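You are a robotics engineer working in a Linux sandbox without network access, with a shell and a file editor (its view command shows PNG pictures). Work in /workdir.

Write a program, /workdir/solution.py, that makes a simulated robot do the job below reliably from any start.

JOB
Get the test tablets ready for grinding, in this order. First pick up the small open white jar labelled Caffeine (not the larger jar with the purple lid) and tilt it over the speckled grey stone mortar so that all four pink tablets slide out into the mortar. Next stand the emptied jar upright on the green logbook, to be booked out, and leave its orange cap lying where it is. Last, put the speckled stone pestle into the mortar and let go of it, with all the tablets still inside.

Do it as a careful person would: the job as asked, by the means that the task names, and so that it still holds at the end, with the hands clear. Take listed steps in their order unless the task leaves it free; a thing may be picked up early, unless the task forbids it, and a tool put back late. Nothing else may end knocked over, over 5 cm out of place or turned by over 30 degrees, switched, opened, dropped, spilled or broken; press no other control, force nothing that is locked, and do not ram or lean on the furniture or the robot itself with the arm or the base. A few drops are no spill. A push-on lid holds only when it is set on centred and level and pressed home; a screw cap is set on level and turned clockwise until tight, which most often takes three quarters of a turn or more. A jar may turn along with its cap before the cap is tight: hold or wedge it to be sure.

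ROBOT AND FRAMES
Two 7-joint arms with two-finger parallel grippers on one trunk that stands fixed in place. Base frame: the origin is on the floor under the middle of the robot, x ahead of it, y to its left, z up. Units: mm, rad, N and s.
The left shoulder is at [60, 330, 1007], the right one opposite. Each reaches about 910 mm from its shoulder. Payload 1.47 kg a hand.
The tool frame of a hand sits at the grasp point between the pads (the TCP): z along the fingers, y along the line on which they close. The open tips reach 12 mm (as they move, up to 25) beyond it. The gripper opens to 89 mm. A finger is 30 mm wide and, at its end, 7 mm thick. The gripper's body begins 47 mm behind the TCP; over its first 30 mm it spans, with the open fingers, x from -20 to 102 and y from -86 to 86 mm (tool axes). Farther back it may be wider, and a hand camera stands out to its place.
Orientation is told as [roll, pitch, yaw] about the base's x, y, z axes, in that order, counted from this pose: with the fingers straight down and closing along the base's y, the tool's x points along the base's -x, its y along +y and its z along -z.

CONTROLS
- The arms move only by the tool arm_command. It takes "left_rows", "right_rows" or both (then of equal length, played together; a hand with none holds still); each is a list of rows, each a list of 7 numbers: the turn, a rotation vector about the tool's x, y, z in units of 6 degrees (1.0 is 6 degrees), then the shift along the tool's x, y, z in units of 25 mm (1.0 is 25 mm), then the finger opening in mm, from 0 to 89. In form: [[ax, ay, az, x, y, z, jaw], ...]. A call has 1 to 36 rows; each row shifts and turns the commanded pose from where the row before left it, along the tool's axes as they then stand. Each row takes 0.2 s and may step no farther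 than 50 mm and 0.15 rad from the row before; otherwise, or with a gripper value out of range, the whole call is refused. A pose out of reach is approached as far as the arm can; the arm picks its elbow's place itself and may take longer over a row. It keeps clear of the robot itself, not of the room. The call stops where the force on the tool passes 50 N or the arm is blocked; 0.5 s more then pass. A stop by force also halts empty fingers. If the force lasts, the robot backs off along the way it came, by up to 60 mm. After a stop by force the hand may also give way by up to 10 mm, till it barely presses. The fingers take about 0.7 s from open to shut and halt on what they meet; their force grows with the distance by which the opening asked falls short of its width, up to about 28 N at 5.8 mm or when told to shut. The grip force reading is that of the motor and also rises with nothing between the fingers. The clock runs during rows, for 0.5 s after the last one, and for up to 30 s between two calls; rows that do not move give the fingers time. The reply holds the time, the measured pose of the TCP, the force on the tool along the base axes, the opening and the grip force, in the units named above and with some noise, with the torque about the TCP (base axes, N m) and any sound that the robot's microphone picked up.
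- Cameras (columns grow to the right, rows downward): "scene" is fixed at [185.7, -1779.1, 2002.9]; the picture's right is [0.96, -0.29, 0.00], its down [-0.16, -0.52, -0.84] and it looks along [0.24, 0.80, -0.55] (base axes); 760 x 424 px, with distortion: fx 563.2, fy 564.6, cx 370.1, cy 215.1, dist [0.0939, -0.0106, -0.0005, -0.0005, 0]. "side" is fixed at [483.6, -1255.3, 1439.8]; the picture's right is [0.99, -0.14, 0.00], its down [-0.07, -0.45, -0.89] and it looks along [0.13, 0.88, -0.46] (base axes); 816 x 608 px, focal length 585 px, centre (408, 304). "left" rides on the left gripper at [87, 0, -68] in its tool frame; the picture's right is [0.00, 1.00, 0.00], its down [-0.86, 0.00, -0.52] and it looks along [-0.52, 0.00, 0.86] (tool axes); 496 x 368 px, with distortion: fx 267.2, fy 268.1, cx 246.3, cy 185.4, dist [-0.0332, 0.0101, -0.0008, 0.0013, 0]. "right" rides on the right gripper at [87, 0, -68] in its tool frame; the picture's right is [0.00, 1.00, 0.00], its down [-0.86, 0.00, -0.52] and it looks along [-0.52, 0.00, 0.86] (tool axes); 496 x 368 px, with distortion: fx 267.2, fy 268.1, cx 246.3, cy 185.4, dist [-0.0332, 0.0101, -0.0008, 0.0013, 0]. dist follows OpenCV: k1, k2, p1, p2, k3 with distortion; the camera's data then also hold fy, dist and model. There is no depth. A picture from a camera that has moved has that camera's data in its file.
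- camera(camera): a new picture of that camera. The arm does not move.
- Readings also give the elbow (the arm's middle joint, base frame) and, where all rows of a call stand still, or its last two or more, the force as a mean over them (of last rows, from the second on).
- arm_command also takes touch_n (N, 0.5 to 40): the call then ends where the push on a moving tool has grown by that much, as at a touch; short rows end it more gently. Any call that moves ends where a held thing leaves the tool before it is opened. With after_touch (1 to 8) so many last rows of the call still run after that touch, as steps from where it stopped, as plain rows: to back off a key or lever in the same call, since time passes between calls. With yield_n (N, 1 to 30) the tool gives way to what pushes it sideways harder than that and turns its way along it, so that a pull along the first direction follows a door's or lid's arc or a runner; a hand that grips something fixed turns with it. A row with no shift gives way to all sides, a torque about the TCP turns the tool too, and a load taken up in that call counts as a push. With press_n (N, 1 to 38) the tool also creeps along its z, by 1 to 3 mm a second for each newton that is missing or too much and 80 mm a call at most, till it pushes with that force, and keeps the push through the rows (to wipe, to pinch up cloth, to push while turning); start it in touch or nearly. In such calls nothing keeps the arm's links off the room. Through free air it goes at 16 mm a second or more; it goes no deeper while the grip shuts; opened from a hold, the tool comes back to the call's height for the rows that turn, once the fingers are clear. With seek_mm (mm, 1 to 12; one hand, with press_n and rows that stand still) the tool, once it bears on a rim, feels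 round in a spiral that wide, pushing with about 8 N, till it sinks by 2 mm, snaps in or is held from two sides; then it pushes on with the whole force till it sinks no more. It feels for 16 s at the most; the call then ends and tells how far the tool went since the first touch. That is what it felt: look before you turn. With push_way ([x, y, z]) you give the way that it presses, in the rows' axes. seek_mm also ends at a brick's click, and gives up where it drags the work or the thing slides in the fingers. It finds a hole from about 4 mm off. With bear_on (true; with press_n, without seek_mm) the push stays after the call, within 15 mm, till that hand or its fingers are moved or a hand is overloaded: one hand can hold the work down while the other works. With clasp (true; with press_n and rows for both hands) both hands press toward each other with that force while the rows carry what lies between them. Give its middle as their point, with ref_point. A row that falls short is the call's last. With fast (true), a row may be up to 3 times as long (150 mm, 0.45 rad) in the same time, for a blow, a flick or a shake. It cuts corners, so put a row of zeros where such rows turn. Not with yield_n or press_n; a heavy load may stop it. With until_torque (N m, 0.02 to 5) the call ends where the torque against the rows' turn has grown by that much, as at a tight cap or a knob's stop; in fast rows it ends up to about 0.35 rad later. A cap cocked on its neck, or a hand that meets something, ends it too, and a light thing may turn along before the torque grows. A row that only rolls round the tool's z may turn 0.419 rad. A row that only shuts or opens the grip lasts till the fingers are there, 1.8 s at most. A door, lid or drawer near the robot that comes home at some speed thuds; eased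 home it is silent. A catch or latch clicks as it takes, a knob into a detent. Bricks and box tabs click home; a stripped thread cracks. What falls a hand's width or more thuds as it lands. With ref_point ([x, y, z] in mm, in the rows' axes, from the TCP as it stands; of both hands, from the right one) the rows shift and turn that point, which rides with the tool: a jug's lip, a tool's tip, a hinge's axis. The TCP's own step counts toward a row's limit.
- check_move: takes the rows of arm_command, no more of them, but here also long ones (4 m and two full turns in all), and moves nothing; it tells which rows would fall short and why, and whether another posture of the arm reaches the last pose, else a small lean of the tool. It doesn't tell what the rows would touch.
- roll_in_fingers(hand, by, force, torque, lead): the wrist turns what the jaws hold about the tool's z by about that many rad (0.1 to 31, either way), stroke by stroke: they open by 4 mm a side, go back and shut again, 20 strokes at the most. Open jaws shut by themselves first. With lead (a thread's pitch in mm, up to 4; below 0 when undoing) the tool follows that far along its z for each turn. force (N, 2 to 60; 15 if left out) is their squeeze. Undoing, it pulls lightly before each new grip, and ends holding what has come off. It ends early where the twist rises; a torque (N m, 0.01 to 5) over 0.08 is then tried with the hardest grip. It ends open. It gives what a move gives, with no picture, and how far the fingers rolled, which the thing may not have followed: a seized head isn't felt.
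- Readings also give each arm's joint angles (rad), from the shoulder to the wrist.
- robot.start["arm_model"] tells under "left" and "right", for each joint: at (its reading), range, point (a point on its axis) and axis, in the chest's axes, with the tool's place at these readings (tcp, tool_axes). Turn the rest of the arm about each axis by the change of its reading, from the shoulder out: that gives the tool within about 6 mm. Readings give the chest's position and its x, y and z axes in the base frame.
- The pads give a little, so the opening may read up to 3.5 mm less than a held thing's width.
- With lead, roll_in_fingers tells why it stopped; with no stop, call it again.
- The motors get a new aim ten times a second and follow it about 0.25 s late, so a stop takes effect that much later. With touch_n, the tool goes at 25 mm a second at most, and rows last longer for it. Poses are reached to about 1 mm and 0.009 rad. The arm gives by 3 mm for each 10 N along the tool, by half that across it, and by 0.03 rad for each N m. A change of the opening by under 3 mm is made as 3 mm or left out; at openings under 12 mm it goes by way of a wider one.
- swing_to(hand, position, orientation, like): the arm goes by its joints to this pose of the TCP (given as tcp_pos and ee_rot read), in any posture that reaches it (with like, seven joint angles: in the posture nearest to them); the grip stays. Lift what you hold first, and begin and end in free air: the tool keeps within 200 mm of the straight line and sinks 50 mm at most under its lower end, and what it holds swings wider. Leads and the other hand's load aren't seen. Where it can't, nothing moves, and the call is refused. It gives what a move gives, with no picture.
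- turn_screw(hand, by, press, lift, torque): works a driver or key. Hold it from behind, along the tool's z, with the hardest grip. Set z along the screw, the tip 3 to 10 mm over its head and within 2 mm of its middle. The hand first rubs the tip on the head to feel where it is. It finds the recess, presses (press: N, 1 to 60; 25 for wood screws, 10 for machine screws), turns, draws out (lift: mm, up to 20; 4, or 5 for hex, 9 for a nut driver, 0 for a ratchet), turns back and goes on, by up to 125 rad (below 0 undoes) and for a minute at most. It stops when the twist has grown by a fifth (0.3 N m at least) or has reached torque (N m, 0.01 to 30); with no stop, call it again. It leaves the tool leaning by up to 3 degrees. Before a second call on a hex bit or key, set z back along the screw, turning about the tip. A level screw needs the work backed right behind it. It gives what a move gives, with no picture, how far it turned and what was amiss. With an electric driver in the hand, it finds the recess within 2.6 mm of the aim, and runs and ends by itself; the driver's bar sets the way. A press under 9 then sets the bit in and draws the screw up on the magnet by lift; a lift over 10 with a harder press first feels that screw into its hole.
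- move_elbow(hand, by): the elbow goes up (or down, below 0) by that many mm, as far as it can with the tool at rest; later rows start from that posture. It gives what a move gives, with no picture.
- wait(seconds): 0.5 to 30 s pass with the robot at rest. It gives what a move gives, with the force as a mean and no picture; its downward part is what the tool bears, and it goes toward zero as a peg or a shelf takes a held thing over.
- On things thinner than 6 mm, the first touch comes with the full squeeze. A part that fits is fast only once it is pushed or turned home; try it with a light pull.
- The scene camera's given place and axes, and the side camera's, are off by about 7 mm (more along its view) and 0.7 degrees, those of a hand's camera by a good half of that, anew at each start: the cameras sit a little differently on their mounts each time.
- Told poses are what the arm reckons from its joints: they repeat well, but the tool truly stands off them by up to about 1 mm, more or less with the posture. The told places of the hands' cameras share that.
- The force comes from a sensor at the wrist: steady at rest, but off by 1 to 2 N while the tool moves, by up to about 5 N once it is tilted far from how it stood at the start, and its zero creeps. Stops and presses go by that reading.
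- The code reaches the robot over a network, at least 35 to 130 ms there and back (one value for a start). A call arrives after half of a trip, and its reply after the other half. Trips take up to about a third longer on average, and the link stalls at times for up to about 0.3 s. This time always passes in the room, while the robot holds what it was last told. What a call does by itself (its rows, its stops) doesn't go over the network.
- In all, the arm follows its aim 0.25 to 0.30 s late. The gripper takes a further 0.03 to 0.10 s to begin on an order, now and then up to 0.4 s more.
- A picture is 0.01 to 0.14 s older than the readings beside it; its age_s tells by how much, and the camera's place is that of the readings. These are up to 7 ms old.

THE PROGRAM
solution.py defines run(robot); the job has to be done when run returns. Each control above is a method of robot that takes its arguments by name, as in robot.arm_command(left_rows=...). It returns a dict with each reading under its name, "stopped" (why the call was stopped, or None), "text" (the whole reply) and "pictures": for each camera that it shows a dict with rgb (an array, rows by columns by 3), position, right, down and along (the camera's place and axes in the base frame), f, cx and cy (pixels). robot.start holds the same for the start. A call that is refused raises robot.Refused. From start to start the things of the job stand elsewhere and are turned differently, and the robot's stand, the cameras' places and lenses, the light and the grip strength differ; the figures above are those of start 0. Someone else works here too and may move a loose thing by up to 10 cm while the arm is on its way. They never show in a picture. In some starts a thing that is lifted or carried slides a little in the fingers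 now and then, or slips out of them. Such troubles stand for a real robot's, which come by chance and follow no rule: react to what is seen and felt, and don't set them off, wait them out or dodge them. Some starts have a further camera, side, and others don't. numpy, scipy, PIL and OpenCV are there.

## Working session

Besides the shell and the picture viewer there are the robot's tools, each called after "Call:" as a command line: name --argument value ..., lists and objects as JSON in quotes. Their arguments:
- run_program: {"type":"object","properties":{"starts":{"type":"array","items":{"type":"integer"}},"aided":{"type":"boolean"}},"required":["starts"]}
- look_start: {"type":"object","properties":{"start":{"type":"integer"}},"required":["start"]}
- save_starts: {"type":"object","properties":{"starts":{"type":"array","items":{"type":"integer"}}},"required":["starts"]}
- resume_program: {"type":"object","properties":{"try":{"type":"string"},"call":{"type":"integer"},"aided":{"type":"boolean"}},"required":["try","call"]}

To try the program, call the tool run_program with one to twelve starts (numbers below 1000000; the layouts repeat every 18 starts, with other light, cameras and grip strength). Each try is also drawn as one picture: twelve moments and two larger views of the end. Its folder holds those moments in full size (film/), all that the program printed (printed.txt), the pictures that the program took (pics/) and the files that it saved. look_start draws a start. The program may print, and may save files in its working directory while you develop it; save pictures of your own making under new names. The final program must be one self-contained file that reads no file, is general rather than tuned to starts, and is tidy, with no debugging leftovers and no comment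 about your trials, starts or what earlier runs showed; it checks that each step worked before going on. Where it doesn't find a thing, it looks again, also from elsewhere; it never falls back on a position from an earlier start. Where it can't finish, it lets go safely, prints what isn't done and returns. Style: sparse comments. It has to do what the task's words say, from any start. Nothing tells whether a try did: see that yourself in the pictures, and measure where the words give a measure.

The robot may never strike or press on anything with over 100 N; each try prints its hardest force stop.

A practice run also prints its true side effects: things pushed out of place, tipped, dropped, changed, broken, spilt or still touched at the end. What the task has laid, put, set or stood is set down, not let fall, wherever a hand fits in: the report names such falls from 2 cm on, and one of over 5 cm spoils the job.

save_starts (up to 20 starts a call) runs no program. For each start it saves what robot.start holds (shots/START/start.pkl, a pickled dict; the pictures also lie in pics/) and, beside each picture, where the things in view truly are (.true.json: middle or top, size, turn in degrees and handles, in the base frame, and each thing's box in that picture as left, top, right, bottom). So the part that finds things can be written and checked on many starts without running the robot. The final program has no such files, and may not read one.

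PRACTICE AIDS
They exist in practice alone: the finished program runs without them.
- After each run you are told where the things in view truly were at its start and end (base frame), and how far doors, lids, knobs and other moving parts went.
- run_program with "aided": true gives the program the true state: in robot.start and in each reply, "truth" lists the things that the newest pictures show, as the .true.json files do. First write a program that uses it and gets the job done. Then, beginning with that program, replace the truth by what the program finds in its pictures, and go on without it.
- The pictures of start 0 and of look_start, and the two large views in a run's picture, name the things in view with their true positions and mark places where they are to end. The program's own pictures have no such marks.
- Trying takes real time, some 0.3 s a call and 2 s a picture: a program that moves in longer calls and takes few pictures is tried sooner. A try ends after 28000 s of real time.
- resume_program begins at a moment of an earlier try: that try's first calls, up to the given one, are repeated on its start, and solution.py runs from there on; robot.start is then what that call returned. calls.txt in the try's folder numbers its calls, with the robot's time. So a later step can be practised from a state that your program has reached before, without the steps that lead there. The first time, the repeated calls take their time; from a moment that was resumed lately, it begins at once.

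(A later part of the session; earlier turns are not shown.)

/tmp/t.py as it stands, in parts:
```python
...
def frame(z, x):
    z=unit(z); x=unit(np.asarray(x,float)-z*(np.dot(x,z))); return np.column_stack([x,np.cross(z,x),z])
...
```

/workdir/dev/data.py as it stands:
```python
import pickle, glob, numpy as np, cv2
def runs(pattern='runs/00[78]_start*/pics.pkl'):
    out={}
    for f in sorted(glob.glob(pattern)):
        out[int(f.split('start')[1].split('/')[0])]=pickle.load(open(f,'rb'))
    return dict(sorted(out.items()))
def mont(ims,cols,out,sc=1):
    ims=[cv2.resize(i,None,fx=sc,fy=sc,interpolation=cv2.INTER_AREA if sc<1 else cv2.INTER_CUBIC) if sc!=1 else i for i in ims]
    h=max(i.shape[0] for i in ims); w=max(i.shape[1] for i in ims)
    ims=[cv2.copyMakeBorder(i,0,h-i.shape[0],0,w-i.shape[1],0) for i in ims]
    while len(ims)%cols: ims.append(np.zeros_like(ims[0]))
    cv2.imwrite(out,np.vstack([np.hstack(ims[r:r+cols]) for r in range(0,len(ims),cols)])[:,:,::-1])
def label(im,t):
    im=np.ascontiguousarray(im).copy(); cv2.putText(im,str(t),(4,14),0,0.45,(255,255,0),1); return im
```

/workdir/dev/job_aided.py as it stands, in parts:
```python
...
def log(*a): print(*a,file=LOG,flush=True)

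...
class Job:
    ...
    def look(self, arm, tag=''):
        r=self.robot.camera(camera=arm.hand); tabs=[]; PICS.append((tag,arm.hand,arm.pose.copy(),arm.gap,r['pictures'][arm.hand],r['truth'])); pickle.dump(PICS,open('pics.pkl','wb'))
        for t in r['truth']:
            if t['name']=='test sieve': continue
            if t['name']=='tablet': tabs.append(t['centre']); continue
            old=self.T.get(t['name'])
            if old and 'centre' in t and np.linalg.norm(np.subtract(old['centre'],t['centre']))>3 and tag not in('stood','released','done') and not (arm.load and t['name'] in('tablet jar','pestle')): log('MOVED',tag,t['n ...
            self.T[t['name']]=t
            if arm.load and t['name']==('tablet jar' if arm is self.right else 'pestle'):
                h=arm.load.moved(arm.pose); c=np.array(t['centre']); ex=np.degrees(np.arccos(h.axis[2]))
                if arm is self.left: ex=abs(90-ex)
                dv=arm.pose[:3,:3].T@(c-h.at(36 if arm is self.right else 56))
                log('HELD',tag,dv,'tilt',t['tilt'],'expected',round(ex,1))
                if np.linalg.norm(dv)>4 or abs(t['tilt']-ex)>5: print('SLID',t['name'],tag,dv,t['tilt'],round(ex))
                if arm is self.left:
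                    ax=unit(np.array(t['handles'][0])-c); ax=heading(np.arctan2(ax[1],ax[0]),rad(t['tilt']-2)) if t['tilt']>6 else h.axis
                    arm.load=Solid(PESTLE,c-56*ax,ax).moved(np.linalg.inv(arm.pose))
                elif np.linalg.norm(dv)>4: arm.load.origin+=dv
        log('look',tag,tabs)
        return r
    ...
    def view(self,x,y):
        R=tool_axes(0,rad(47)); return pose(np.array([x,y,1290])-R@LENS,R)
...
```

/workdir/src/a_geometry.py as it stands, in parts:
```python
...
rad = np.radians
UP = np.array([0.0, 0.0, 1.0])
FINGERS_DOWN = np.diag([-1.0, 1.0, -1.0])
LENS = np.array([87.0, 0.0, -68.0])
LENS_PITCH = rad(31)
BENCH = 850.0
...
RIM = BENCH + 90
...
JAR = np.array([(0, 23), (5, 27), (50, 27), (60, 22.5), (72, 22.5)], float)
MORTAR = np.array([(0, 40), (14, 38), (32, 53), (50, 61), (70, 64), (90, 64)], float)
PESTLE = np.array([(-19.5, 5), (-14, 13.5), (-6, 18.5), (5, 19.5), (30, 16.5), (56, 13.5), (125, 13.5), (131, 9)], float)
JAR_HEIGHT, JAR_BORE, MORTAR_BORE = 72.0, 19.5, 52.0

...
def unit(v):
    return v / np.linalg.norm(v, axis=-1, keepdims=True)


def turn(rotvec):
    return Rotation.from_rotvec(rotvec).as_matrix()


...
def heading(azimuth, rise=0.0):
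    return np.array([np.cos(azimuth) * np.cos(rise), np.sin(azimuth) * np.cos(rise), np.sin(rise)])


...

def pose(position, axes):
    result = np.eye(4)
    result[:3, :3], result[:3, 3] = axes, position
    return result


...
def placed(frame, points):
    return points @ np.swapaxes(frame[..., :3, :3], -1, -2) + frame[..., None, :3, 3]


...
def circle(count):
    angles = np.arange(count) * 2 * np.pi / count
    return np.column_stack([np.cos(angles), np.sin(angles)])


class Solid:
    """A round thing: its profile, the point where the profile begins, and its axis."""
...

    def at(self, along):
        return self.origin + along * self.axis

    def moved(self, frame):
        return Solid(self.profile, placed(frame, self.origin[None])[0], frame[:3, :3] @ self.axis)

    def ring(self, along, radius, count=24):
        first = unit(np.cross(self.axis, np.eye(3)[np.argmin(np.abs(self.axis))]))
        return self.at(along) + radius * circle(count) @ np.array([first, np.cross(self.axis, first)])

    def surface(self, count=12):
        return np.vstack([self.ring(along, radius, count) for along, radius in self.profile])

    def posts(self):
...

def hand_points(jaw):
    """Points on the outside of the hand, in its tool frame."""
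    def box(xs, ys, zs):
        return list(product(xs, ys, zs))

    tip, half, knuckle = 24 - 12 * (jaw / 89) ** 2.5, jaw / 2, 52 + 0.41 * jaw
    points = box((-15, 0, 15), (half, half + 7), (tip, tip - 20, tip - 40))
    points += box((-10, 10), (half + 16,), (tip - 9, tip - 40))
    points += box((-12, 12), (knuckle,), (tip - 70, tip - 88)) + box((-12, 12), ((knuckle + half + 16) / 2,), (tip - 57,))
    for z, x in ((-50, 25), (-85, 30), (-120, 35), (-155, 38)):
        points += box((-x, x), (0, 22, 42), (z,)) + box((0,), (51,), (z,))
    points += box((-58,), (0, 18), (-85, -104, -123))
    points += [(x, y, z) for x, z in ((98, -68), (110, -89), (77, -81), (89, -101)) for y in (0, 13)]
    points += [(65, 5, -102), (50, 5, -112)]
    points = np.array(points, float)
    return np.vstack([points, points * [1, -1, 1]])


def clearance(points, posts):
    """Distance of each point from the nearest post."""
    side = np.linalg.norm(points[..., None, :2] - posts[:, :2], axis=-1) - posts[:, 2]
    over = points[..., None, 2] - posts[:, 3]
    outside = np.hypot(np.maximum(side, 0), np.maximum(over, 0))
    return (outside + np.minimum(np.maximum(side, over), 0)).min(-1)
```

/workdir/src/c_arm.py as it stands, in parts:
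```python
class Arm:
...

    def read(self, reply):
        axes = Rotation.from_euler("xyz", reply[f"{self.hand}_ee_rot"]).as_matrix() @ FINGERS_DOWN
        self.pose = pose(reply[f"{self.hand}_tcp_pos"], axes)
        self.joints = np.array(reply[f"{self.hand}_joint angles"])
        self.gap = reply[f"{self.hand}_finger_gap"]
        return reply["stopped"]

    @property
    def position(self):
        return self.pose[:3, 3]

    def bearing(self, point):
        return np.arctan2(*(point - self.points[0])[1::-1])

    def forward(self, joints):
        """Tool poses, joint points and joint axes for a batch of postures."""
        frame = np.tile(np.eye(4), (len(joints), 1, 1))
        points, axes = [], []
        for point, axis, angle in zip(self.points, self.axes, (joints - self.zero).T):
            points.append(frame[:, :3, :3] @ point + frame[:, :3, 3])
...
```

```bash
cd /workdir; python3 - <<'EOF'
s=open('src/a_geometry.py').read()
old=s[s.index('def hand_points'):s.index('def clearance')]
new='''def box(xs, ys, zs):
    return np.array(list(product(xs, ys, zs)), float)


def finger_points(jaw):
    tip, half, knuckle = 24 - 12 * (jaw / 89) ** 2.5, jaw / 2, 52 + 0.41 * jaw
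    return np.vstack([box((-15, 0, 15), (half, half + 7), (tip, tip - 20, tip - 40)),
                      box((-10, 10), (half + 16,), (tip - 9, tip - 40)),
                      box((-12, 12), ((knuckle + half + 16) / 2,), (tip - 57,)),
                      box((-12, 12), (knuckle,), (tip - 70, tip - 88))])


def hand_points(jaw):
    """Points on the outside of the hand and its camera, in the tool frame."""
    parts = [finger_points(jaw), box((-58,), (0, 18), (-85, -104, -123)), [(65, 5, -102), (50, 5, -112)]]
    for z, x in ((-50, 25), (-85, 30), (-120, 35), (-155, 38)):
        parts += [box((-x, x), (0, 22, 42), (z,)), [(0, 51, z)]]
    parts += [box((x,), (0, 13), (z,)) for x, z in ((98, -68), (110, -89), (77, -81), (89, -101))]
    points = np.vstack(parts)
    return np.vstack([points, points * MIRROR])


'''
s=s.replace(old,new).replace("FINGERS_DOWN = np.diag([-1.0, 1.0, -1.0])","FINGERS_DOWN = np.diag([-1.0, 1.0, -1.0])\nMIRROR = np.array([1, -1, 1])")
open('src/a_geometry.py','w').write(s)
EOF
cat > src/b_vision.py <<'EOF'
CELL = 2.0
GRID = np.stack(np.meshgrid(np.arange(380, 1100, CELL), np.arange(-900, 750, CELL), indexing="ij"), -1)
GREEN, PURPLE, ORANGE, PINK = (120, 0.25, 0.8), (-89, 0.35, 0.9), (38, 0.9, 2.0), (3, 0.14, 0.45)


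def blur(image, sigma):
    return cv2.GaussianBlur(image.astype(np.float32), (0, 0), sigma)


def sample(image, pixels):
    """Values at the pixels, NaN outside the image."""
    pixels = pixels.astype(np.float32)
    return cv2.remap(image, pixels[..., 0], pixels[..., 1], cv2.INTER_LINEAR, borderValue=np.nan)


def fill(shape, pieces):
    """Mask of the convex hulls of several sets of pixels."""
    mask = np.zeros(shape, np.uint8)
    for piece in pieces:
        corners = np.round(16 * np.clip(piece, -5000, 5000)).astype(np.int32)
        cv2.fillConvexPoly(mask, cv2.convexHull(corners), 1, shift=4)
    return mask > 0


class View:
    """A hand camera's picture, free of distortion and colour cast."""

    def __init__(self, picture, tool, gap, load=None):
        self.eye = np.array(picture["position"], float)
        self.axes = np.array([picture["right"], picture["down"], picture["along"]], float)
        self.focal = np.array([picture["f"], picture.get("fy", picture["f"])])
        self.centre = np.array([picture["cx"], picture["cy"]])
        self.shape = picture["rgb"].shape[:2]
        lens = np.vstack([np.column_stack([np.diag(self.focal), self.centre]), UP])
        source = cv2.initUndistortRectifyMap(lens, np.array(picture.get("dist", [0.0] * 5)), None, lens,
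                                             self.shape[::-1], cv2.CV_32FC1)
        rgb = np.log(cv2.remap(picture["rgb"].astype(np.float32), *source, cv2.INTER_LINEAR,
                               borderMode=cv2.BORDER_REPLICATE) + 8)
        light = rgb.mean(2)
        self.light = light - np.percentile(light, 35)
        tint, cast = blur(rgb - light[..., None], 1), np.zeros(3)
        for limit in (0.3, 0.12):
            cast = np.median(tint[np.linalg.norm(tint - cast, axis=2) < limit], axis=0)
        red, green, blue = np.moveaxis(tint - cast, 2, 0)
        self.hue = np.degrees(np.arctan2(0.866 * (green - blue), red - (green + blue) / 2))
        self.chroma = np.linalg.norm(tint - cast, axis=2).astype(np.float32)
        fingers = [self.project(placed(tool, finger_points(gap) * side)) for side in (1, MIRROR)]
        self.hidden = ndimage.binary_dilation(fill(self.shape, fingers), iterations=5)
        if load:
            self.hide(load.moved(tool))

    def project(self, points):
        local = (points - self.eye) @ self.axes.T
        return local[..., :2] / np.maximum(local[..., 2:], 5) * self.focal + self.centre

    def rays(self, pixels):
        return np.insert((pixels - self.centre) / self.focal, 2, 1, axis=-1) @ self.axes

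    def on_plane(self, pixels, height):
        rays = self.rays(pixels)
        return self.eye + rays * (height - self.eye[2]) / rays[..., 2:]

    def covered(self, solid, swell=0.0):
        rings = [self.project(solid.ring(along, radius + swell, 40)) for along, radius in solid.profile]
        return fill(self.shape, [np.vstack(pair) for pair in zip(rings, rings[1:])])

    def hide(self, solid):
        self.hidden = self.hidden | self.covered(solid, 5)

    def colour(self, hue, palest, deepest):
        return (np.abs(self.hue - hue) < 20) & (self.chroma > palest) & (self.chroma < deepest)

    def plan(self, image, height):
        """The image as it would lie on a level plane, NaN where that is out of sight."""
        image = np.where(self.hidden, np.nan, image).astype(np.float32)
        return sample(image, self.project(np.insert(GRID, 2, height, axis=-1)))

    def material(self, stone, height):
        """Plan of how much each place looks like speckled stone, or else like white plastic."""
        grey = self.plan(np.clip((0.2 - self.chroma) / 0.08, 0, 1), height)
        light = np.nan_to_num(self.plan(self.light, height))
        if not stone:
            return grey * np.clip((light - 0.4) / 0.4, 0, 1)
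        levels = np.clip(70 * (light + 1), 0, 255).astype(np.uint8)
        speckle = blur(cv2.absdiff(levels, cv2.medianBlur(levels, 9)), 1.5) / 70
        return grey * np.clip((speckle - 0.05) / 0.06, 0, 1)

    def edges(self, solid):
        """Points on the solid's visible edges, with the way in the picture from its material to the plain side."""
        borders = cv2.findContours(self.covered(solid).astype(np.uint8), cv2.RETR_EXTERNAL, cv2.CHAIN_APPROX_NONE)[0]
        if not borders:
            return np.zeros((0, 3)), np.zeros((0, 2))
        border = ndimage.gaussian_filter1d(max(borders, key=len)[:, 0].astype(float), 2, axis=0, mode="wrap")
        rays = self.rays(border[np.linspace(0, len(border), 100, endpoint=False).astype(int)])
        skin = solid.surface(24, 6)
        nearest = skin[np.argmax(unit(rays) @ unit(skin - self.eye).T, axis=1)]
        loops = [self.eye + rays * ((nearest - self.eye) @ self.axes[2])[:, None]]
        if solid.profile is JAR and (self.eye - solid.at(JAR_HEIGHT)) @ solid.axis > 10:
            loops += [solid.ring(JAR_HEIGHT, JAR_BORE, 50), solid.ring(*JAR_FLOOR, 50)]
        points, normals = [], []
        for index, loop in enumerate(loops):
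            pixels = self.project(loop)
            normal = unit((np.roll(pixels, 1, 0) - np.roll(pixels, -1, 0))[:, ::-1] * [1, -1] + 1e-6)
            normal *= np.sign(np.sum(normal * (pixels - pixels.mean(0)))) * (-1 if index else 1)
            seen = sample(self.hidden.astype(np.float32), np.stack([pixels + 3 * normal, pixels - 3 * normal])).sum(0) == 0
            if index == 2:
                sight = self.eye - loop
                passing = loop + sight * ((JAR_HEIGHT - JAR_FLOOR[0]) / (sight @ solid.axis))[:, None]
                seen &= np.linalg.norm(passing - solid.at(JAR_HEIGHT), axis=1) < JAR_BORE - 2
            points.append(loop[seen])
            normals.append(normal[seen])
        return np.vstack(points), np.vstack(normals)

    def agreement(self, solid, frames, tolerance):
        """For each move of the solid the sum of how well its edges show, and the number of these."""
        points, normals = self.edges(solid)
        if len(points) < 10:
            return np.zeros(len(frames)), 0
        width = max(1.5, 0.6 * tolerance * self.focal[0] / np.linalg.norm(solid.middle - self.eye))
        light, pixels = blur(self.light, 0.4 * width), self.project(placed(frames, points))
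        inside, outside, beyond = (sample(light, pixels + k * width * normals) for k in (-1, 1, 2.5))
        step = inside - outside if solid.profile is JAR else np.abs(inside - outside)
        return np.nansum(np.tanh(step / 0.4) - 0.6 * np.tanh(np.abs(outside - beyond) / 0.4), axis=1), len(points)


def fit(solid, views, shifts, spins=()):
    """Moves the solid onto its edges in the views, by up to the given shifts and spins; also tells the match."""
    moves = np.array([(*shift, 0, 0, 0) for shift in shifts] + [(0, 0, 0, *spin) for spin in spins])
    count = {2: 11, 3: 9, 4: 7}.get(len(moves), 5)
    trials = np.array(list(product(np.linspace(-1, 1, count), repeat=len(moves)))) @ moves
    spacing = 2 * np.abs(moves).max() / (count - 1)
    while True:
        frames = np.tile(np.eye(4), (len(trials), 1, 1))
        frames[:, :3, :3] = turn(trials[:, 3:])
        frames[:, :3, 3] = solid.middle + trials[:, :3] - frames[:, :3, :3] @ solid.middle
        scores, counts = zip(*(view.agreement(solid, frames, spacing) for view in views))
        if sum(counts) < 25:
            return solid, 0.0
        scores = np.sum(scores, axis=0) / sum(counts)
        solid = solid.moved(frames[np.argmax(scores)])
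        if spacing < 0.8:
            return solid, scores.max()
        trials, spacing = trials * 0.45, spacing * 0.45


def merged(plans):
    seen = np.isfinite(plans).sum(0)
    return np.where(seen, np.nansum(plans, 0) / np.maximum(seen, 1), np.nan).astype(np.float32)


def likeness(plan, solid):
    """For each place of the solid's middle, how much fuller its footprint is than the ground round it."""
    centred = (solid.surface(24, 6) - solid.middle)[:, :2] / CELL + 45
    inside = fill((91, 91), [centred[:, ::-1]])
    around = ndimage.binary_dilation(inside, iterations=9) & ~ndimage.binary_dilation(inside, iterations=3)
    means = []
    for mask in (inside, around):
        kernel = (mask / mask.sum()).astype(np.float32)
        seen = cv2.filter2D(np.isfinite(plan).astype(np.float32), -1, kernel, borderType=cv2.BORDER_CONSTANT)
        total = cv2.filter2D(np.nan_to_num(plan), -1, kernel, borderType=cv2.BORDER_CONSTANT)
        means.append(total / np.maximum(seen, 0.65))
    return means[0] - means[1]


def resting(profile, azimuth=None, floor=BENCH):
    """The solid at the base frame's origin, upright or lying with its axis toward azimuth."""
    if azimuth is None:
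        return Solid(profile, floor * UP)
    return Solid(profile, (floor + profile[:, 1].max()) * UP, heading(azimuth, PESTLE_DROOP * (profile is PESTLE)))


def candidates(views, poses, count):
    height = min(poses[0].middle[2] + 30 * poses[0].axis[2], RIM)
    plan = merged([view.material(poses[0].profile is not JAR, height) for view in views])
    scores = np.array([likeness(plan, solid) for solid in poses])
    best = scores.max(0)
    peaks = np.argwhere((best == ndimage.maximum_filter(best, 25)) & (best > 0.2))
    for cell in sorted(map(tuple, peaks), key=lambda cell: -best[cell])[:count]:
        solid = poses[np.argmax(scores[(slice(None), *cell)])]
        yield solid.moved(pose([*(GRID[cell] - solid.middle[:2]), 0], np.eye(3))), best[cell]


EOF
python3 - <<'EOF'
s=open('/workdir/src/a_geometry.py').read()
s=s.replace("JAR_HEIGHT, JAR_BORE, MORTAR_BORE = 72.0, 19.5, 52.0","JAR_HEIGHT, JAR_BORE, JAR_FLOOR, MORTAR_BORE = 72.0, 19.5, (4.0, 24.0), 52.0\nPESTLE_DROOP = rad(-2.5)")
s=s.replace('''    def surface(self, count=12):
        return np.vstack([self.ring(along, radius, count) for along, radius in self.profile])
''','''    def surface(self, count=12, spacing=20):
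        places = np.union1d(self.profile[:, 0], np.arange(*self.profile[[0, -1], 0], spacing))
        return np.vstack([self.ring(along, np.interp(along, *self.profile.T), count) for along in places])
''')
s=s.replace('''    def at(self, along):''','''    @property
    def middle(self):
        return self.at(self.profile[[0, -1], 0].mean())

    def at(self, along):''')
open('/workdir/src/a_geometry.py','w').write(s)
EOF
cat > dev/load.py <<'EOF'
import sys; sys.path.insert(0,'/workdir/dev')
for f in ('a_geometry','b_vision'): exec(compile(open(f'/workdir/src/{f}.py').read(),f,'exec'))
from data import *
import time
np.set_printoptions(precision=2,suppress=True,linewidth=200)
def true(tr,n):
    for t in tr:
        if t['name']==n: return t
def tsolid(t):
    c=np.array(t['centre']); n=t['name']
    if n=='tablet jar': return Solid(JAR,c-36*UP)
    if n=='mortar': return Solid(MORTAR,c-45*UP)
    ax=unit(np.array(t['handles'][0])-c); ax=heading(np.arctan2(ax[1],ax[0]),rad(-2.5)); return Solid(PESTLE,[*(c-56*ax)[:2],BENCH+19.5],ax)
def draw(v,solids,gain=0.35):
    im=np.repeat(np.clip(60*np.exp(v.light*0.8),0,255).astype(np.uint8)[...,None],3,2)
    im[v.hidden,2]=120
    im=cv2.resize(im,None,fx=2,fy=2,interpolation=cv2.INTER_CUBIC)
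    for s,col in zip(solids,((0,255,0),(255,0,0),(255,255,0))*3):
        p,n=v.edges(s)
        for q in v.project(p): cv2.circle(im,tuple(np.round(q*2+0.5).astype(int).tolist()),1,col,-1)
    return im
EOF
cat > /tmp/a.py <<'EOF'
exec(open('/workdir/dev/load.py').read())
D=runs()
for s,P in D.items():
    V=[View(p[4],p[2],p[3]) for p in P[:5]]; T={t['name']:t for p in P[:5] for t in p[5]}
    t0=time.time(); out=[]
    for n,poses in (('mortar',[resting(MORTAR)]),('tablet jar',[resting(JAR)]),('pestle',[resting(PESTLE,a) for a in rad(np.arange(0,180,10))])):
        if n=='pestle':
            for v in V: v.hide(M)
        ts=tsolid(T[n]); r=[]
        for c,sc in candidates(V,poses,4):
            f,m=fit(c,V,16*np.eye(3)[:2],[rad(10)*UP] if n=='pestle' else [])
            if n=='pestle':
                c2=Solid(PESTLE,[*c.at(111.5)[:2],c.origin[2]],c.axis*[-1,-1,1]); f2,m2=fit(c2,V,16*np.eye(3)[:2],[rad(10)*UP])
                if m2>m: f,m,m2=f2,m2,m
            d=np.linalg.norm(f.middle-ts.middle)
            r.append(f"{'*' if d<30 else ''}{sc:.2f}/{m:.2f}"+(f"[{d:.0f}"+(f" {np.degrees(np.arccos(f.axis@ts.axis)):.0f}d {m2:.2f}" if n=='pestle' else '')+"]" if d<30 else ''))
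            if n=='mortar' and d<30: M=f
        out.append(n[-3:]+' '+' '.join(r))
    print(s,f'{time.time()-t0:.1f}s',' | '.join(out))
EOF
python3 /tmp/a.py
```

```text
0 7.9s tar *0.54/0.45[4] 0.31/0.14 0.31/0.12 0.22/0.27 | jar 0.72/0.33 0.70/0.28 0.59/-0.01 0.55/-0.03 | tle *0.82/0.70[3 0d 0.47] 0.50/0.30 0.42/0.39 0.40/0.24
1 7.4s tar *0.60/0.48[4] 0.34/0.20 0.31/0.18 0.28/0.11 | jar 0.74/0.22 0.63/-0.02 0.61/0.04 0.60/0.26 | tle *0.75/0.63[8 0d 0.48] 0.51/0.35 0.43/0.43 0.35/0.27
2 7.3s tar *0.57/0.60[3] 0.32/0.17 0.32/0.28 0.28/0.12 | jar 0.77/0.22 0.66/0.17 0.57/-0.05 0.50/0.03 | tle *0.78/0.77[2 1d 0.52] 0.52/0.25 0.49/0.39 0.40/0.29
3 7.4s tar *0.64/0.49[3] 0.35/0.16 0.33/0.16 0.32/0.15 | jar 0.65/0.12 0.57/0.08 0.54/0.27 0.54/0.25 | tle *0.79/0.65[4 2d 0.44] 0.54/0.31 0.46/0.40 0.41/0.29
4 7.4s tar *0.60/0.56[2] 0.36/0.13 0.32/0.16 0.27/0.16 | jar 0.70/0.22 0.70/0.21 0.57/0.03 0.56/0.09 | tle *0.86/0.83[3 1d 0.50] 0.53/0.37 0.40/0.40 0.37/0.27
5 7.5s tar *0.53/0.51[5] 0.37/0.24 0.36/0.14 0.35/0.15 | jar 0.73/0.17 0.64/0.18 0.63/-0.02 0.61/-0.01 | tle *0.72/0.61[3 1d 0.47] 0.53/0.34 0.47/0.44 0.38/0.28
6 7.0s tar *0.61/0.45[3] 0.32/0.16 0.27/0.30 0.25/0.10 | jar 0.79/0.22 0.77/0.35 0.68/0.05 0.57/-0.01 | tle *0.82/0.74[2 0d 0.52] 0.52/0.28 0.40/0.27 0.39/0.23
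7 7.1s tar *0.64/0.59[4] 0.31/0.15 0.24/0.18 0.24/0.12 | jar 0.58/-0.04 0.54/-0.03 0.53/0.10 0.49/0.03 | tle *0.89/0.79[2 1d 0.52] 0.52/0.28 0.45/0.40 0.40/0.30
8 6.8s tar *0.75/0.45[3] 0.31/0.15 0.29/0.25 0.29/0.13 | jar 0.70/0.19 0.69/0.30 0.56/-0.05 0.51/-0.00 | tle *0.85/0.71[0 1d 0.49] 0.50/0.26 0.48/0.40 0.39/0.20
9 6.9s tar *0.58/0.52[2] 0.29/0.18 0.28/0.17 0.28/0.15 | jar 0.77/0.11 0.58/-0.03 0.55/0.01 0.55/0.01 | tle *0.77/0.68[1 0d 0.46] 0.50/0.24 0.49/0.25 0.44/0.23
10 7.1s tar *0.55/0.48[5] 0.32/0.18 0.27/0.13 0.27/0.20 | jar 0.86/0.27 0.84/0.37 0.57/-0.01 0.55/-0.01 | tle *0.73/0.49[4 1d 0.44] 0.54/0.34 0.45/0.41 0.41/0.27
11 7.4s tar *0.64/0.55[4] 0.32/0.16 0.31/0.30 0.25/0.12 | jar 0.74/0.30 0.74/0.34 0.74/0.34 0.56/0.06 | tle *0.87/0.57[2 0d 0.42] 0.51/0.31 0.44/0.39 0.38/0.27
12 7.1s tar *0.54/0.44[4] 0.28/0.16 0.28/0.14 0.23/0.32 | jar 0.79/0.33 0.75/0.31 0.55/-0.01 0.53/0.03 | tle *0.73/0.69[3 1d 0.52] 0.49/0.28 0.40/0.41 0.40/0.25
13 7.2s tar *0.63/0.41[7] 0.31/0.16 0.30/0.16 0.23/0.14 | jar 0.67/0.20 0.54/-0.03 0.54/0.01 0.53/0.18 | tle *0.80/0.61[5 0d 0.46] 0.53/0.32 0.41/0.41 0.40/0.34
14 6.9s tar *0.65/0.43[2] 0.29/0.15 0.29/0.26 0.26/0.17 | jar 0.76/0.34 0.68/0.21 0.55/-0.01 0.53/-0.06 | tle *0.82/0.55[8 0d 0.41] 0.53/0.27 0.46/0.41 0.43/0.44
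15 7.0s tar *0.56/0.51[6] 0.32/0.15 0.30/0.24 0.25/0.19 | jar 0.61/-0.01 0.60/0.18 0.59/-0.05 0.50/0.01 | tle *0.84/0.64[7 0d 0.46] 0.56/0.34 0.46/0.39 0.41/0.41
16 7.7s tar *0.57/0.43[1] 0.36/0.29 0.30/0.17 0.28/0.18 | jar 0.75/0.32 0.61/0.14 0.59/-0.04 0.58/0.27 | tle *0.84/0.71[4 1d 0.45] 0.52/0.26 0.42/0.35 0.40/0.42
17 7.0s tar *0.53/0.41[3] 0.47/0.20 0.32/0.18 0.32/0.22 | jar 0.60/0.12 0.58/0.07 0.50/0.02 0.49/0.02 | tle *0.74/0.48[1 1d 0.40] 0.54/0.31 0.44/0.35 0.42/0.41
```

```bash
cd /workdir; python3 - <<'EOF'
s=open('/workdir/src/b_vision.py').read()
old=s[s.index('def likeness'):s.index('def resting')]
new='''def coverage(plan, mask):
    kernel = (mask / mask.sum()).astype(np.float32)
    seen, total = (cv2.filter2D(layer.astype(np.float32), -1, kernel, borderType=cv2.BORDER_CONSTANT)
                   for layer in (np.isfinite(plan), np.nan_to_num(plan)))
    return total / np.maximum(seen, 0.65)


def likeness(plan, solid):
    """For each place of the solid's middle, how much fuller its footprint is than the ground round it."""
    def footprint(points):
        return fill((91, 91), [(points - solid.middle)[:, 1::-1] / CELL + 45])

    inside = footprint(solid.surface(24))
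    around = coverage(plan, ndimage.binary_dilation(inside, iterations=9) & ~ndimage.binary_dilation(inside, iterations=3))
    if solid.profile is JAR and solid.upright:
        mouth = footprint(solid.ring(0, JAR_BORE - 2))
        return coverage(plan, footprint(solid.ring(0, JAR_BORE + 3)) & ~mouth) - (around + coverage(plan, mouth)) / 2
    return coverage(plan, inside) - around


'''
s=s.replace(old,new)
s=s.replace("return grey * np.clip((light - 0.4) / 0.4, 0, 1)","return grey * np.clip((light - 0.3) / 1.0, 0, 1)")
s=s.replace("height = min(poses[0].middle[2] + 30 * poses[0].axis[2], RIM)","height = poses[0].at(poses[0].profile[-1, 0])[2] if poses[0].upright else poses[0].middle[2]")
s=s.replace("(best > 0.2)","(best > 0.12)")
open('/workdir/src/b_vision.py','w').write(s)
s=open('/workdir/src/a_geometry.py').read()
s=s.replace('''    def at(self, along):''','''    @property
    def upright(self):
        return self.axis[2] > 0.95

    def at(self, along):''')
open('/workdir/src/a_geometry.py','w').write(s)
EOF
cat > /tmp/a.py <<'EOF'
exec(open('/workdir/dev/load.py').read())
D=runs()
for s,P in D.items():
    V=[View(p[4],p[2],p[3]) for p in P[:5]]; T={t['name']:t for p in P[:5] for t in p[5]}
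    t0=time.time(); out=[]
    for n,poses in (('mortar',[resting(MORTAR)]),('tablet jar',[resting(JAR)])):
        ts=tsolid(T[n]); r=[]
        for c,sc in candidates(V,poses,6 if 'jar' in n else 2):
            f,m=fit(c,V,12*np.eye(3)[:2])
            d=np.linalg.norm(f.middle-ts.middle)
            r.append(f"{'*' if d<30 else ''}{sc:.2f}/{m:.2f}"+(f"[{d:.0f}]" if d<30 else ''))
        out.append(n[-3:]+' '+' '.join(r))
    print(s,f'{time.time()-t0:.1f}s',' | '.join(out))
EOF
python3 /tmp/a.py; nproc
```

```text
0 1.6s tar *0.75/0.44[4] 0.30/0.13 | jar *0.73/0.49[6] 0.33/0.20 0.31/0.01 0.30/0.11 0.27/0.20 0.26/-0.01
1 1.5s tar *0.71/0.47[4] 0.41/0.33 | jar *0.50/0.36[4] 0.36/-0.04 0.32/0.04 0.30/-0.02 0.28/-0.04 0.26/0.19
2 1.5s tar *0.69/0.60[3] 0.33/0.27 | jar *0.40/0.33[6] 0.37/0.20 0.33/0.01 0.27/0.15 0.26/-0.04 0.26/-0.00
3 1.6s tar *0.65/0.49[2] 0.37/0.17 | jar *0.67/0.45[1] 0.33/0.03 0.32/0.19 0.30/0.11 0.29/0.04 0.28/-0.02
4 1.6s tar *0.69/0.55[2] 0.34/0.13 | jar *0.69/0.51[4] 0.30/-0.05 0.30/-0.02 0.29/0.10 0.29/0.00 0.27/0.15
5 1.5s tar *0.65/0.50[5] 0.39/0.24 | jar *0.63/0.43[8] 0.34/-0.01 0.31/0.21 0.31/-0.02 0.29/-0.05 0.28/-0.00
6 1.6s tar *0.72/0.46[3] 0.31/0.31 | jar *0.57/0.30[4] 0.38/-0.00 0.34/0.18 0.31/-0.02 0.29/-0.03 0.27/-0.01
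7 1.5s tar *0.78/0.60[4] 0.29/0.13 | jar *0.45/0.40[3] 0.34/0.02 0.29/0.01 0.29/0.00 0.29/0.14 0.26/0.01
8 1.5s tar *0.80/0.45[3] 0.32/0.25 | jar 0.34/0.01 *0.32/0.46[5] 0.30/0.21 0.29/0.10 0.28/0.10 0.26/0.00
9 1.6s tar *0.64/0.52[2] 0.27/0.16 | jar 0.39/0.08 *0.35/0.37[4] 0.34/0.06 0.31/-0.02 0.30/0.05 0.28/-0.03
10 1.6s tar *0.70/0.48[5] 0.30/0.20 | jar *0.70/0.40[3] 0.34/0.15 0.30/-0.05 0.30/0.01 0.29/-0.02 0.29/0.15
11 1.6s tar *0.78/0.56[4] 0.32/0.19 | jar *0.47/0.44[7] 0.32/0.03 0.30/-0.00 0.30/0.25 0.29/-0.03 0.27/0.01
12 1.6s tar *0.65/0.45[5] 0.26/0.16 | jar *0.56/0.33[2] 0.35/0.22 0.30/-0.06 0.29/0.03 0.28/-0.07 0.27/-0.03
13 1.7s tar *0.71/0.41[7] 0.29/0.16 | jar *0.65/0.41[8] 0.31/-0.02 0.30/-0.02 0.30/0.05 0.27/0.01 0.24/0.15
14 1.6s tar *0.77/0.44[3] 0.33/0.25 | jar *0.62/0.60[3] 0.33/0.20 0.30/-0.00 0.29/-0.04 0.27/0.13 0.26/-0.00
15 1.6s tar *0.69/0.52[6] 0.33/0.25 | jar *0.58/0.44[3] 0.33/0.18 0.30/0.11 0.30/0.02 0.30/-0.03 0.29/-0.00
16 1.7s tar *0.74/0.43[1] 0.40/0.26 | jar *0.57/0.42[3] 0.34/-0.04 0.30/-0.03 0.30/0.04 0.30/-0.03 0.29/0.05
17 1.6s tar *0.69/0.42[3] 0.49/0.20 | jar *0.60/0.30[5] 0.34/0.03 0.30/0.08 0.29/0.00 0.29/-0.05 0.26/0.00
2
```

```bash
cd /workdir; cat > /tmp/a.py <<'EOF'
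exec(open('/workdir/dev/load.py').read())
D=runs(); ims=[]
for s in (4,12,6,13):
    P=D[s]; ts=tsolid(true(P[5][5],'tablet jar'))
    for k in (4,5,6,8):
        p=P[k]; v=View(p[4],p[2],p[3])
        f,m=fit(ts,[v],12*np.eye(3)[:2]) if k<8 else fit(ts,[v],8*np.eye(3))
        print(s,k,round(m,2),f.origin-ts.origin)
        im=draw(v,[f]); u,w=(v.project(f.at(55))*2).astype(int); h={4:70,5:90,6:140,8:220}[k]
        im=cv2.getRectSubPix(im,(2*h,2*h),(float(u),float(w))); ims.append(label(cv2.resize(im,(440,440),interpolation=cv2.INTER_CUBIC),f'{s} {k} {m:.2f}'))
mont(ims,4,'v/fit.png')
EOF
python3 /tmp/a.py
```

```text
4 4 0.6 [2.4 2.4 0. ]
4 5 0.54 [2.4 0.  0. ]
4 6 0.29 [ 4.07 -1.08  0.  ]
4 8 0.59 [-0.5  -2.5   5.49]
12 4 0.55 [-2.4  0.   0. ]
12 5 0.58 [-0.49 -0.83  0.  ]
12 6 0.59 [-0.59 -0.59  0.  ]
12 8 0.61 [-1.5   0.41 -0.4 ]
6 4 0.52 [ 1.81 -1.32  0.  ]
6 5 0.43 [-0.59 -2.4   0.  ]
6 6 0.16 [ 1.94 -0.38  0.  ]
6 8 0.58 [-4.4 -4.   7.5]
13 4 0.51 [ 7.79 -3.48  0.  ]
13 5 0.54 [ 6.71 -1.91  0.  ]
13 6 0.42 [ 5.88 -1.91  0.  ]
13 8 0.67 [ 4.4 -2.   2.7]
```

View /workdir/v/fit.png

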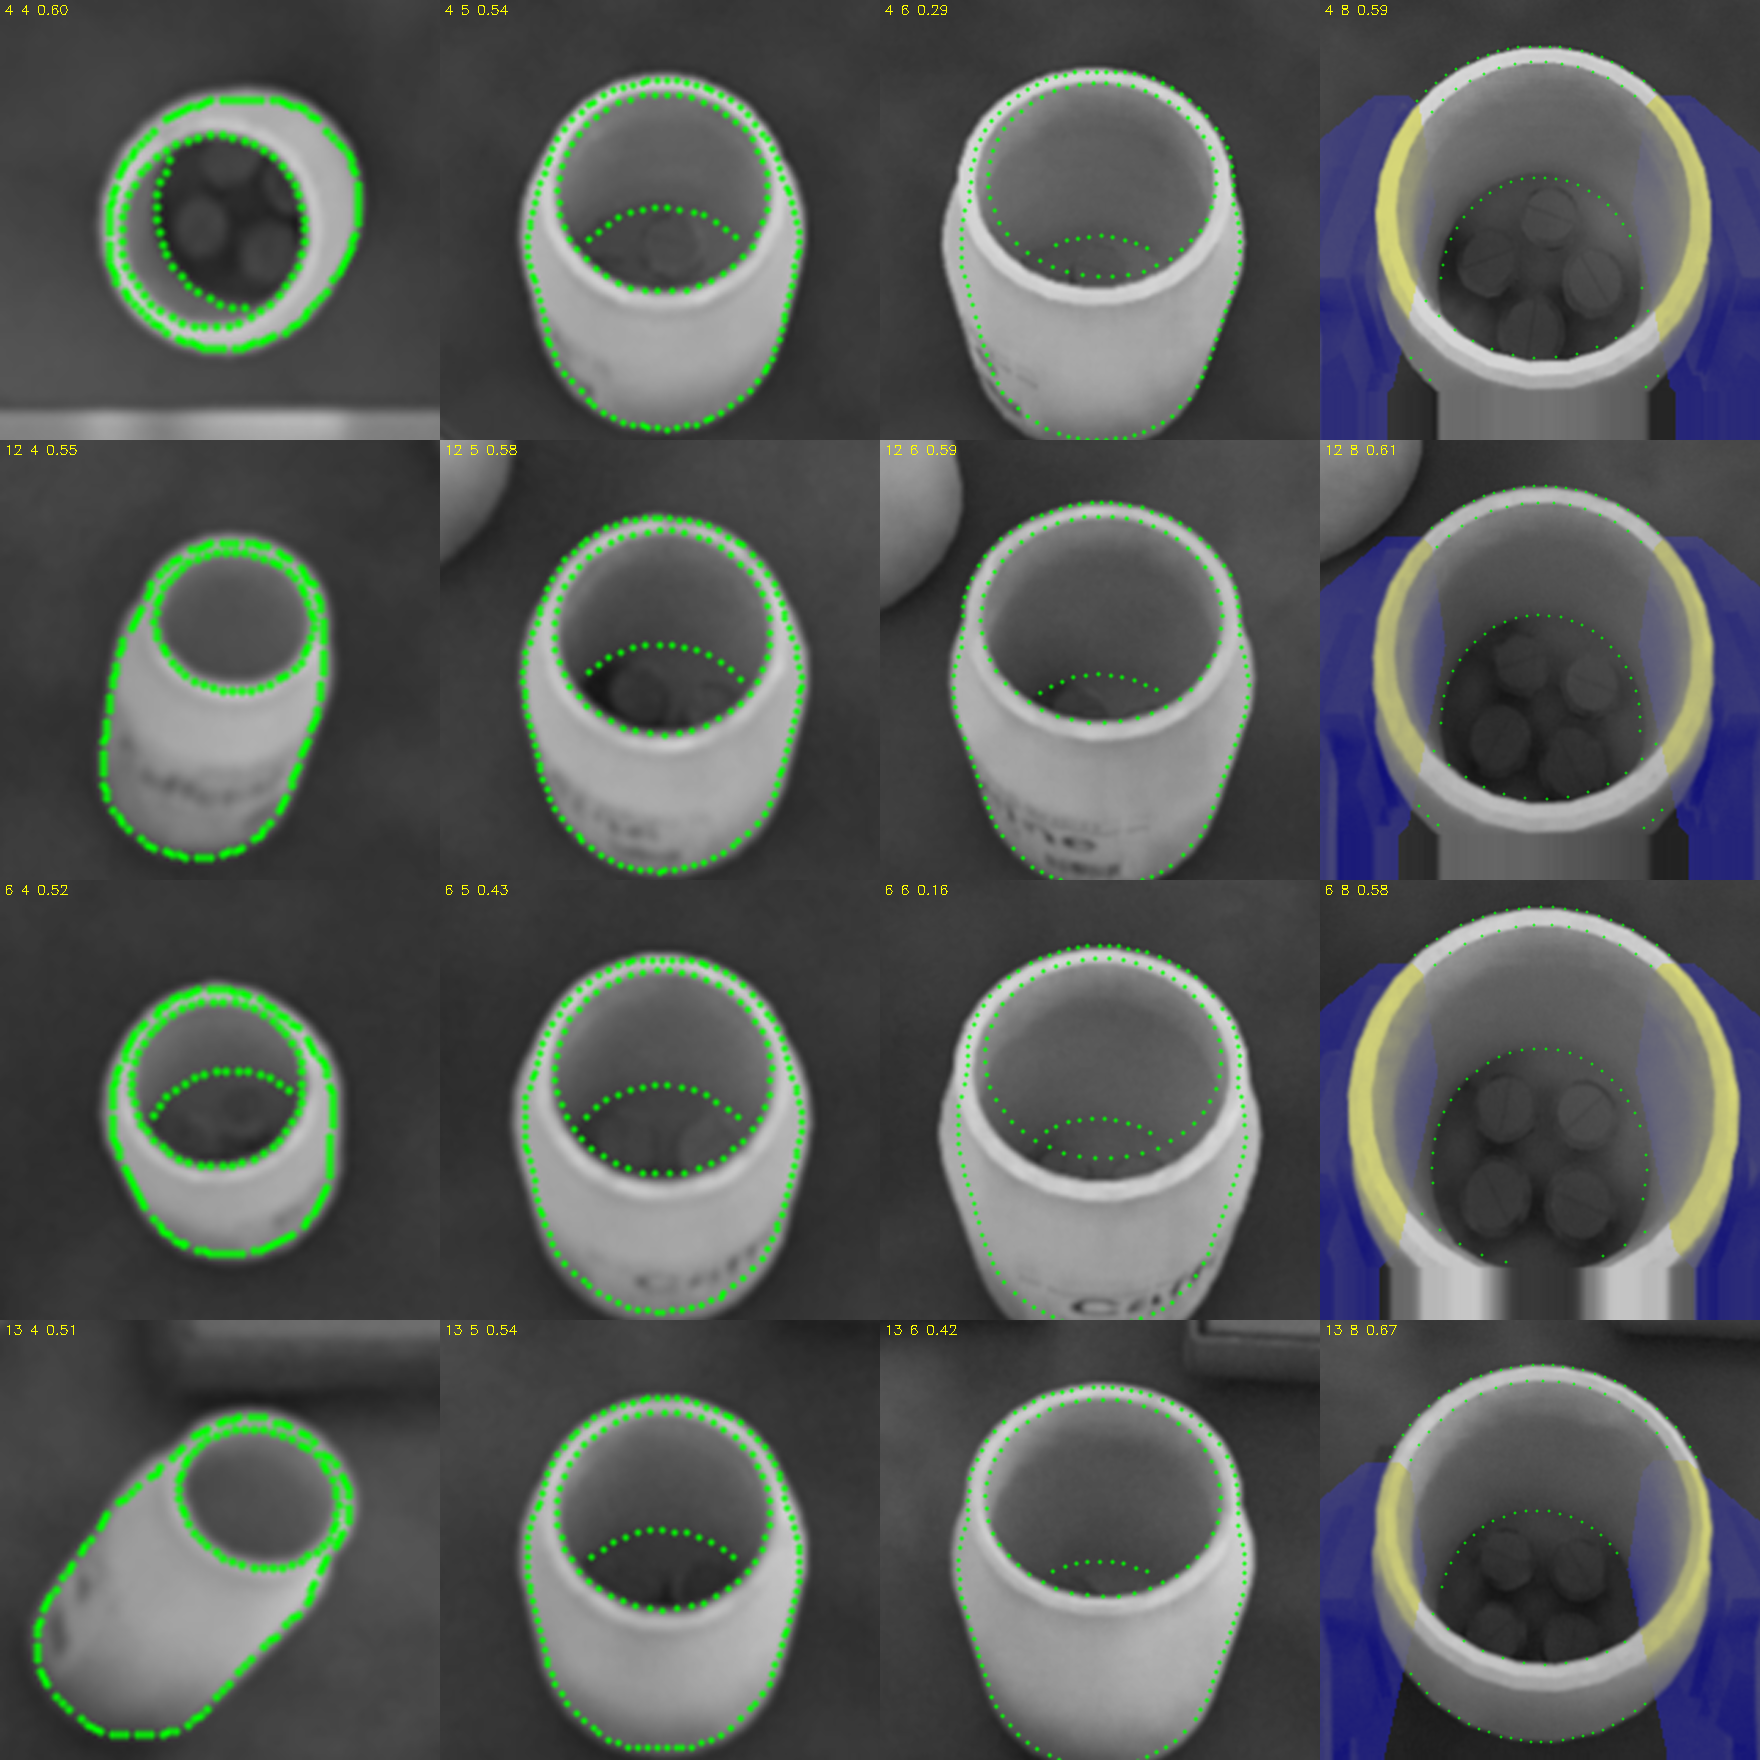

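```bash
cd /workdir; python3 - <<'EOF'
s=open('/workdir/src/b_vision.py').read()
old=s[s.index('    def agreement'):s.index('def merged')]
new='''    def fit(self, solid, shifts, spins=()):
        """Moves the solid onto its edges, by about the given shifts and spins at most; also tells how well they match."""
        moves = np.array([(*shift, 0, 0, 0) for shift in shifts] + [(0, 0, 0, *spin) for spin in spins])
        count = {3: 9, 4: 7}.get(len(moves), 5)
        trials = np.array(list(product(np.linspace(-1, 1, count), repeat=len(moves)))) @ moves
        spacing = 2 * np.linalg.norm(moves, axis=1).max() / (count - 1)
        while True:
            points, normals = self.edges(solid)
            if len(points) < 30:
                return solid, 0.0
            pivot = points.mean(0)
            frames = np.tile(np.eye(4), (len(trials), 1, 1))
            frames[:, :3, :3] = turn(trials[:, 3:])
            frames[:, :3, 3] = pivot + trials[:, :3] - frames[:, :3, :3] @ pivot
            width = 0.55 * spacing * self.focal[0] / np.linalg.norm(pivot - self.eye)
            light, pixels = blur(self.light, 0.4 * max(width, 1.5)), self.project(placed(frames, points))
            inside, outside, beyond = (sample(light, pixels + k * max(width, 1.5) * normals) for k in (-1, 1, 2.5))
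            step = inside - outside if solid.profile is JAR else np.abs(inside - outside)
            scores = np.nan_to_num(np.tanh(step / 0.4) - 0.6 * np.tanh(np.abs(outside - beyond) / 0.4)).mean(1)
            solid = solid.moved(frames[np.argmax(scores)])
            if width < 0.8:
                return solid, scores.max()
            trials, spacing = trials * 0.5, spacing * 0.5

    def place(self, solid, reach=12.0):
        """Fits a resting solid; the camera's place is least sure along its view, so the fit may slide that way."""
        ray = unit(solid.middle - self.eye)
        found, match = self.fit(solid, [*reach * np.eye(3)[:2], 5 * ray], [] if solid.upright else [rad(9) * UP])
        return found.moved(pose(ray * (solid.origin - found.origin)[2] / ray[2], np.eye(3))), match

    def share(self, solid):
        """How much of the solid is in sight."""
        return np.mean(sample(self.hidden.astype(np.float32), self.project(solid.surface())) == 0)


'''
s=s.replace(old,new)
s=s.replace('''        rays = self.rays(border[np.linspace(0, len(border), 100, endpoint=False).astype(int)])
''','''        border += 0.5 * unit(border - border.mean(0) + 1e-6)
        rays = self.rays(border[np.linspace(0, len(border), 100, endpoint=False).astype(int)])
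''')
open('/workdir/src/b_vision.py','w').write(s)
EOF
cat > /tmp/a.py <<'EOF'
exec(open('/workdir/dev/load.py').read())
D=runs()
for s,P in D.items():
    V=[View(p[4],p[2],p[3]) for p in P[:5]]; T={t['name']:t for p in P[:5] for t in p[5]}
    t0=time.time(); out=[]
    for n,poses in (('mortar',[resting(MORTAR)]),('tablet jar',[resting(JAR)]),('pestle',[resting(PESTLE,a) for a in rad(np.arange(0,180,15))])):
        if n=='pestle':
            for v in V: v.hide(M)
        ts=tsolid(T[n]); r=[]; worst=[]
        for c,sc in candidates(V,poses,5 if 'jar' in n else 3):
            cs=[c]
            if n=='pestle': cs.append(Solid(PESTLE,[*c.at(111.5)[:2],c.origin[2]],c.axis*[-1,-1,1]))
            for c in cs:
                F=[v.place(c) for v in V if v.share(c)>0.7]
                if not F: continue
                d=np.linalg.norm(c.middle-ts.middle); ms=np.array([m for f,m in F])
                if d<30 and c.axis@ts.axis>0: r.append(f"*{sc:.2f} {ms} {np.array([np.linalg.norm(f.middle-ts.middle) for f,m in F]).round()}"); M=F[0][0] if n=='mortar' else M
                elif d<30: r.append(f"flip {ms}")
                else: worst.append((round(ms.mean(),2),round(sc,2),len(ms)))
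        out.append(n[-3:]+' '+' '.join(r)+f' F{np.array(max(worst)) if worst else ""}')
    print(s,f'{time.time()-t0:.1f}s',' | '.join(out))
EOF
python3 /tmp/a.py
```

```text
0 5.6s tar *0.75 [0.71 0.85 0.9 ] [10.  3.  6.] F[0.2  0.28 2.  ] | jar *0.73 [0.75 0.71 0.67] [6. 8. 6.] F[0.1 0.3 1. ] | tle flip [0.53] *0.79 [0.86 0.89] [2. 2.] F[0.4  0.42 2.  ]
1 5.7s tar *0.71 [0.87 0.87 0.92] [8. 3. 5.] F[0.29 0.41 1.  ] | jar *0.50 [0.69 0.72 0.73] [5. 4. 4.] F[0.05 0.32 1.  ] | tle flip [0.57 0.52 0.49] *0.69 [0.85 0.81 0.85] [2. 3. 8.] F[0.4  0.41 2.  ]
2 5.6s tar *0.69 [0.79 0.86 0.87] [7. 1. 3.] F[0.26 0.33 1.  ] | jar *0.40 [0.57 0.65] [2. 5.] F[0.05 0.33 1.  ] | tle flip [0.54 0.56 0.53] *0.77 [0.86 0.82 0.87] [1. 1. 2.] F[0.39 0.51 2.  ]
3 5.6s tar *0.65 [0.69] [1.] F[0.17 0.31 2.  ] | jar *0.67 [0.71] [2.] F[0.04 0.33 1.  ] | tle *0.81 [0.66] [5.] flip [0.51] F[0.41 0.46 2.  ]
4 6.5s tar *0.69 [0.91 0.9  0.47] [4. 2. 4.] F[0.2  0.34 2.  ] | jar *0.69 [0.77 0.73] [9. 3.] F[0.07 0.29 2.  ] | tle flip [0.54] *0.83 [0.86 0.86] [3. 3.] F[0.47 0.52 3.  ]
5 6.4s tar *0.65 [0.67 0.6  0.87 0.49] [ 5. 10.  4.  6.] F[0.22 0.39 1.  ] | jar *0.63 [0.7] [8.] F[0.05 0.31 2.  ] | tle flip [0.53 0.5  0.54] *0.72 [0.85 0.83 0.8 ] [ 2.  4. 14.] F[0.42 0.47 2.  ]
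6 6.3s tar *0.72 [0.8  0.92 0.5 ] [7. 3. 5.] F[0.29 0.31 1.  ] | jar *0.57 [0.56 0.73 0.66] [4. 4. 3.] F[0.06 0.31 2.  ] | tle *0.81 [0.86 0.86 0.76] [2. 2. 2.] flip [0.54 0.57] F[0.37 0.52 3.  ]
7 6.5s tar *0.78 [0.88 0.83 0.92] [6. 2. 4.] F[0.3  0.28 1.  ] | jar *0.45 [0.79 0.7  0.68] [3. 6. 4.] F[0.14 0.29 1.  ] | tle *0.83 [0.85] [1.] flip [0.52] F[0.39 0.42 2.  ]
8 7.4s tar *0.80 [0.82 0.82 0.77] [9. 6. 4.] F[0.26 0.32 1.  ] | jar *0.32 [0.78 0.68] [5. 4.] F[0.2 0.3 1. ] | tle flip [0.55 0.54 0.55] *0.80 [0.82 0.85] [3. 1.] F[0.4  0.48 2.  ]
9 6.4s tar *0.64 [0.8  0.89 0.88] [7. 4. 1.] F[0.2  0.27 2.  ] | jar *0.35 [0.55 0.8  0.75 0.57] [2. 6. 5. 6.] F[0.07 0.34 1.  ] | tle *0.78 [0.87 0.86] [1. 1.] flip [0.62 0.53] F[0.34 0.48 3.  ]
10 6.5s tar *0.70 [0.63 0.68 0.75] [1. 6. 4.] F[0.27 0.3  1.  ] | jar *0.70 [0.75 0.62 0.75] [ 3. 10.  4.] F[0.06 0.29 2.  ] | tle *0.75 [0.83 0.84 0.8 ] [5. 2. 2.] flip [0.53 0.52 0.51] F[0.42 0.46 2.  ]
11 6.6s tar *0.78 [0.86 0.87 0.91] [5. 2. 4.] F[0.26 0.3  2.  ] | jar *0.47 [0.74 0.77] [8. 5.] F[0.06 0.3  2.  ] | tle *0.87 [0.85 0.83 0.85] [1. 1. 3.] flip [0.55 0.5  0.51] F[0.39 0.44 2.  ]
12 6.3s tar *0.65 [0.68 0.84 0.89] [5. 6. 3.] F[0.27 0.26 2.  ] | jar *0.56 [0.63 0.61 0.63] [3. 8. 3.] F[0.05 0.29 1.  ] | tle *0.73 [0.79 0.81] [3. 5.] flip [0.55 0.49] F[0.41 0.41 2.  ]
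13 6.2s tar *0.71 [0.8  0.9  0.86] [7. 6. 6.] F[0.16 0.29 2.  ] | jar *0.65 [0.6  0.58 0.58] [8. 8. 9.] F[0.06 0.3  2.  ] | tle *0.79 [0.86 0.86 0.83] [7. 3. 7.] flip [0.54 0.58 0.52] F[0.41 0.41 2.  ]
14 5.9s tar *0.77 [0.9  0.88 0.91] [2. 7. 3.] F[0.26 0.33 1.  ] | jar *0.62 [0.74 0.72] [4. 4.] F[0.11 0.27 1.  ] | tle *0.82 [0.82 0.82 0.85] [9. 7. 3.] flip [0.54 0.53 0.53] F[0.41 0.47 2.  ]
15 5.9s tar *0.69 [0.77] [3.] F[0.24 0.33 1.  ] | jar *0.58 [0.79 0.73 0.81] [4. 8. 2.] F[0.02 0.3  1.  ] | tle flip [0.51 0.51 0.53] *0.79 [0.87 0.86 0.87] [8. 6. 5.] F[0.42 0.45 2.  ]
16 5.7s tar *0.74 [0.86 0.78 0.92] [1. 4. 3.] F[0.26 0.4  1.  ] | jar *0.57 [0.65 0.69 0.62] [3. 5. 3.] F[0.05 0.3  1.  ] | tle *0.76 [0.78 0.84 0.82] [4. 3. 1.] flip [0.5  0.54 0.54] F[0.39 0.4  2.  ]
17 5.7s tar *0.69 [0.67] [2.] F[0.26 0.34 1.  ] | jar *0.60 [0.74 0.62 0.75] [5. 2. 8.] F[0.06 0.29 2.  ] | tle flip [0.51 0.5  0.5 ] *0.77 [0.74 0.71 0.79] [2. 2. 6.] F[0.39 0.43 2.  ]
```

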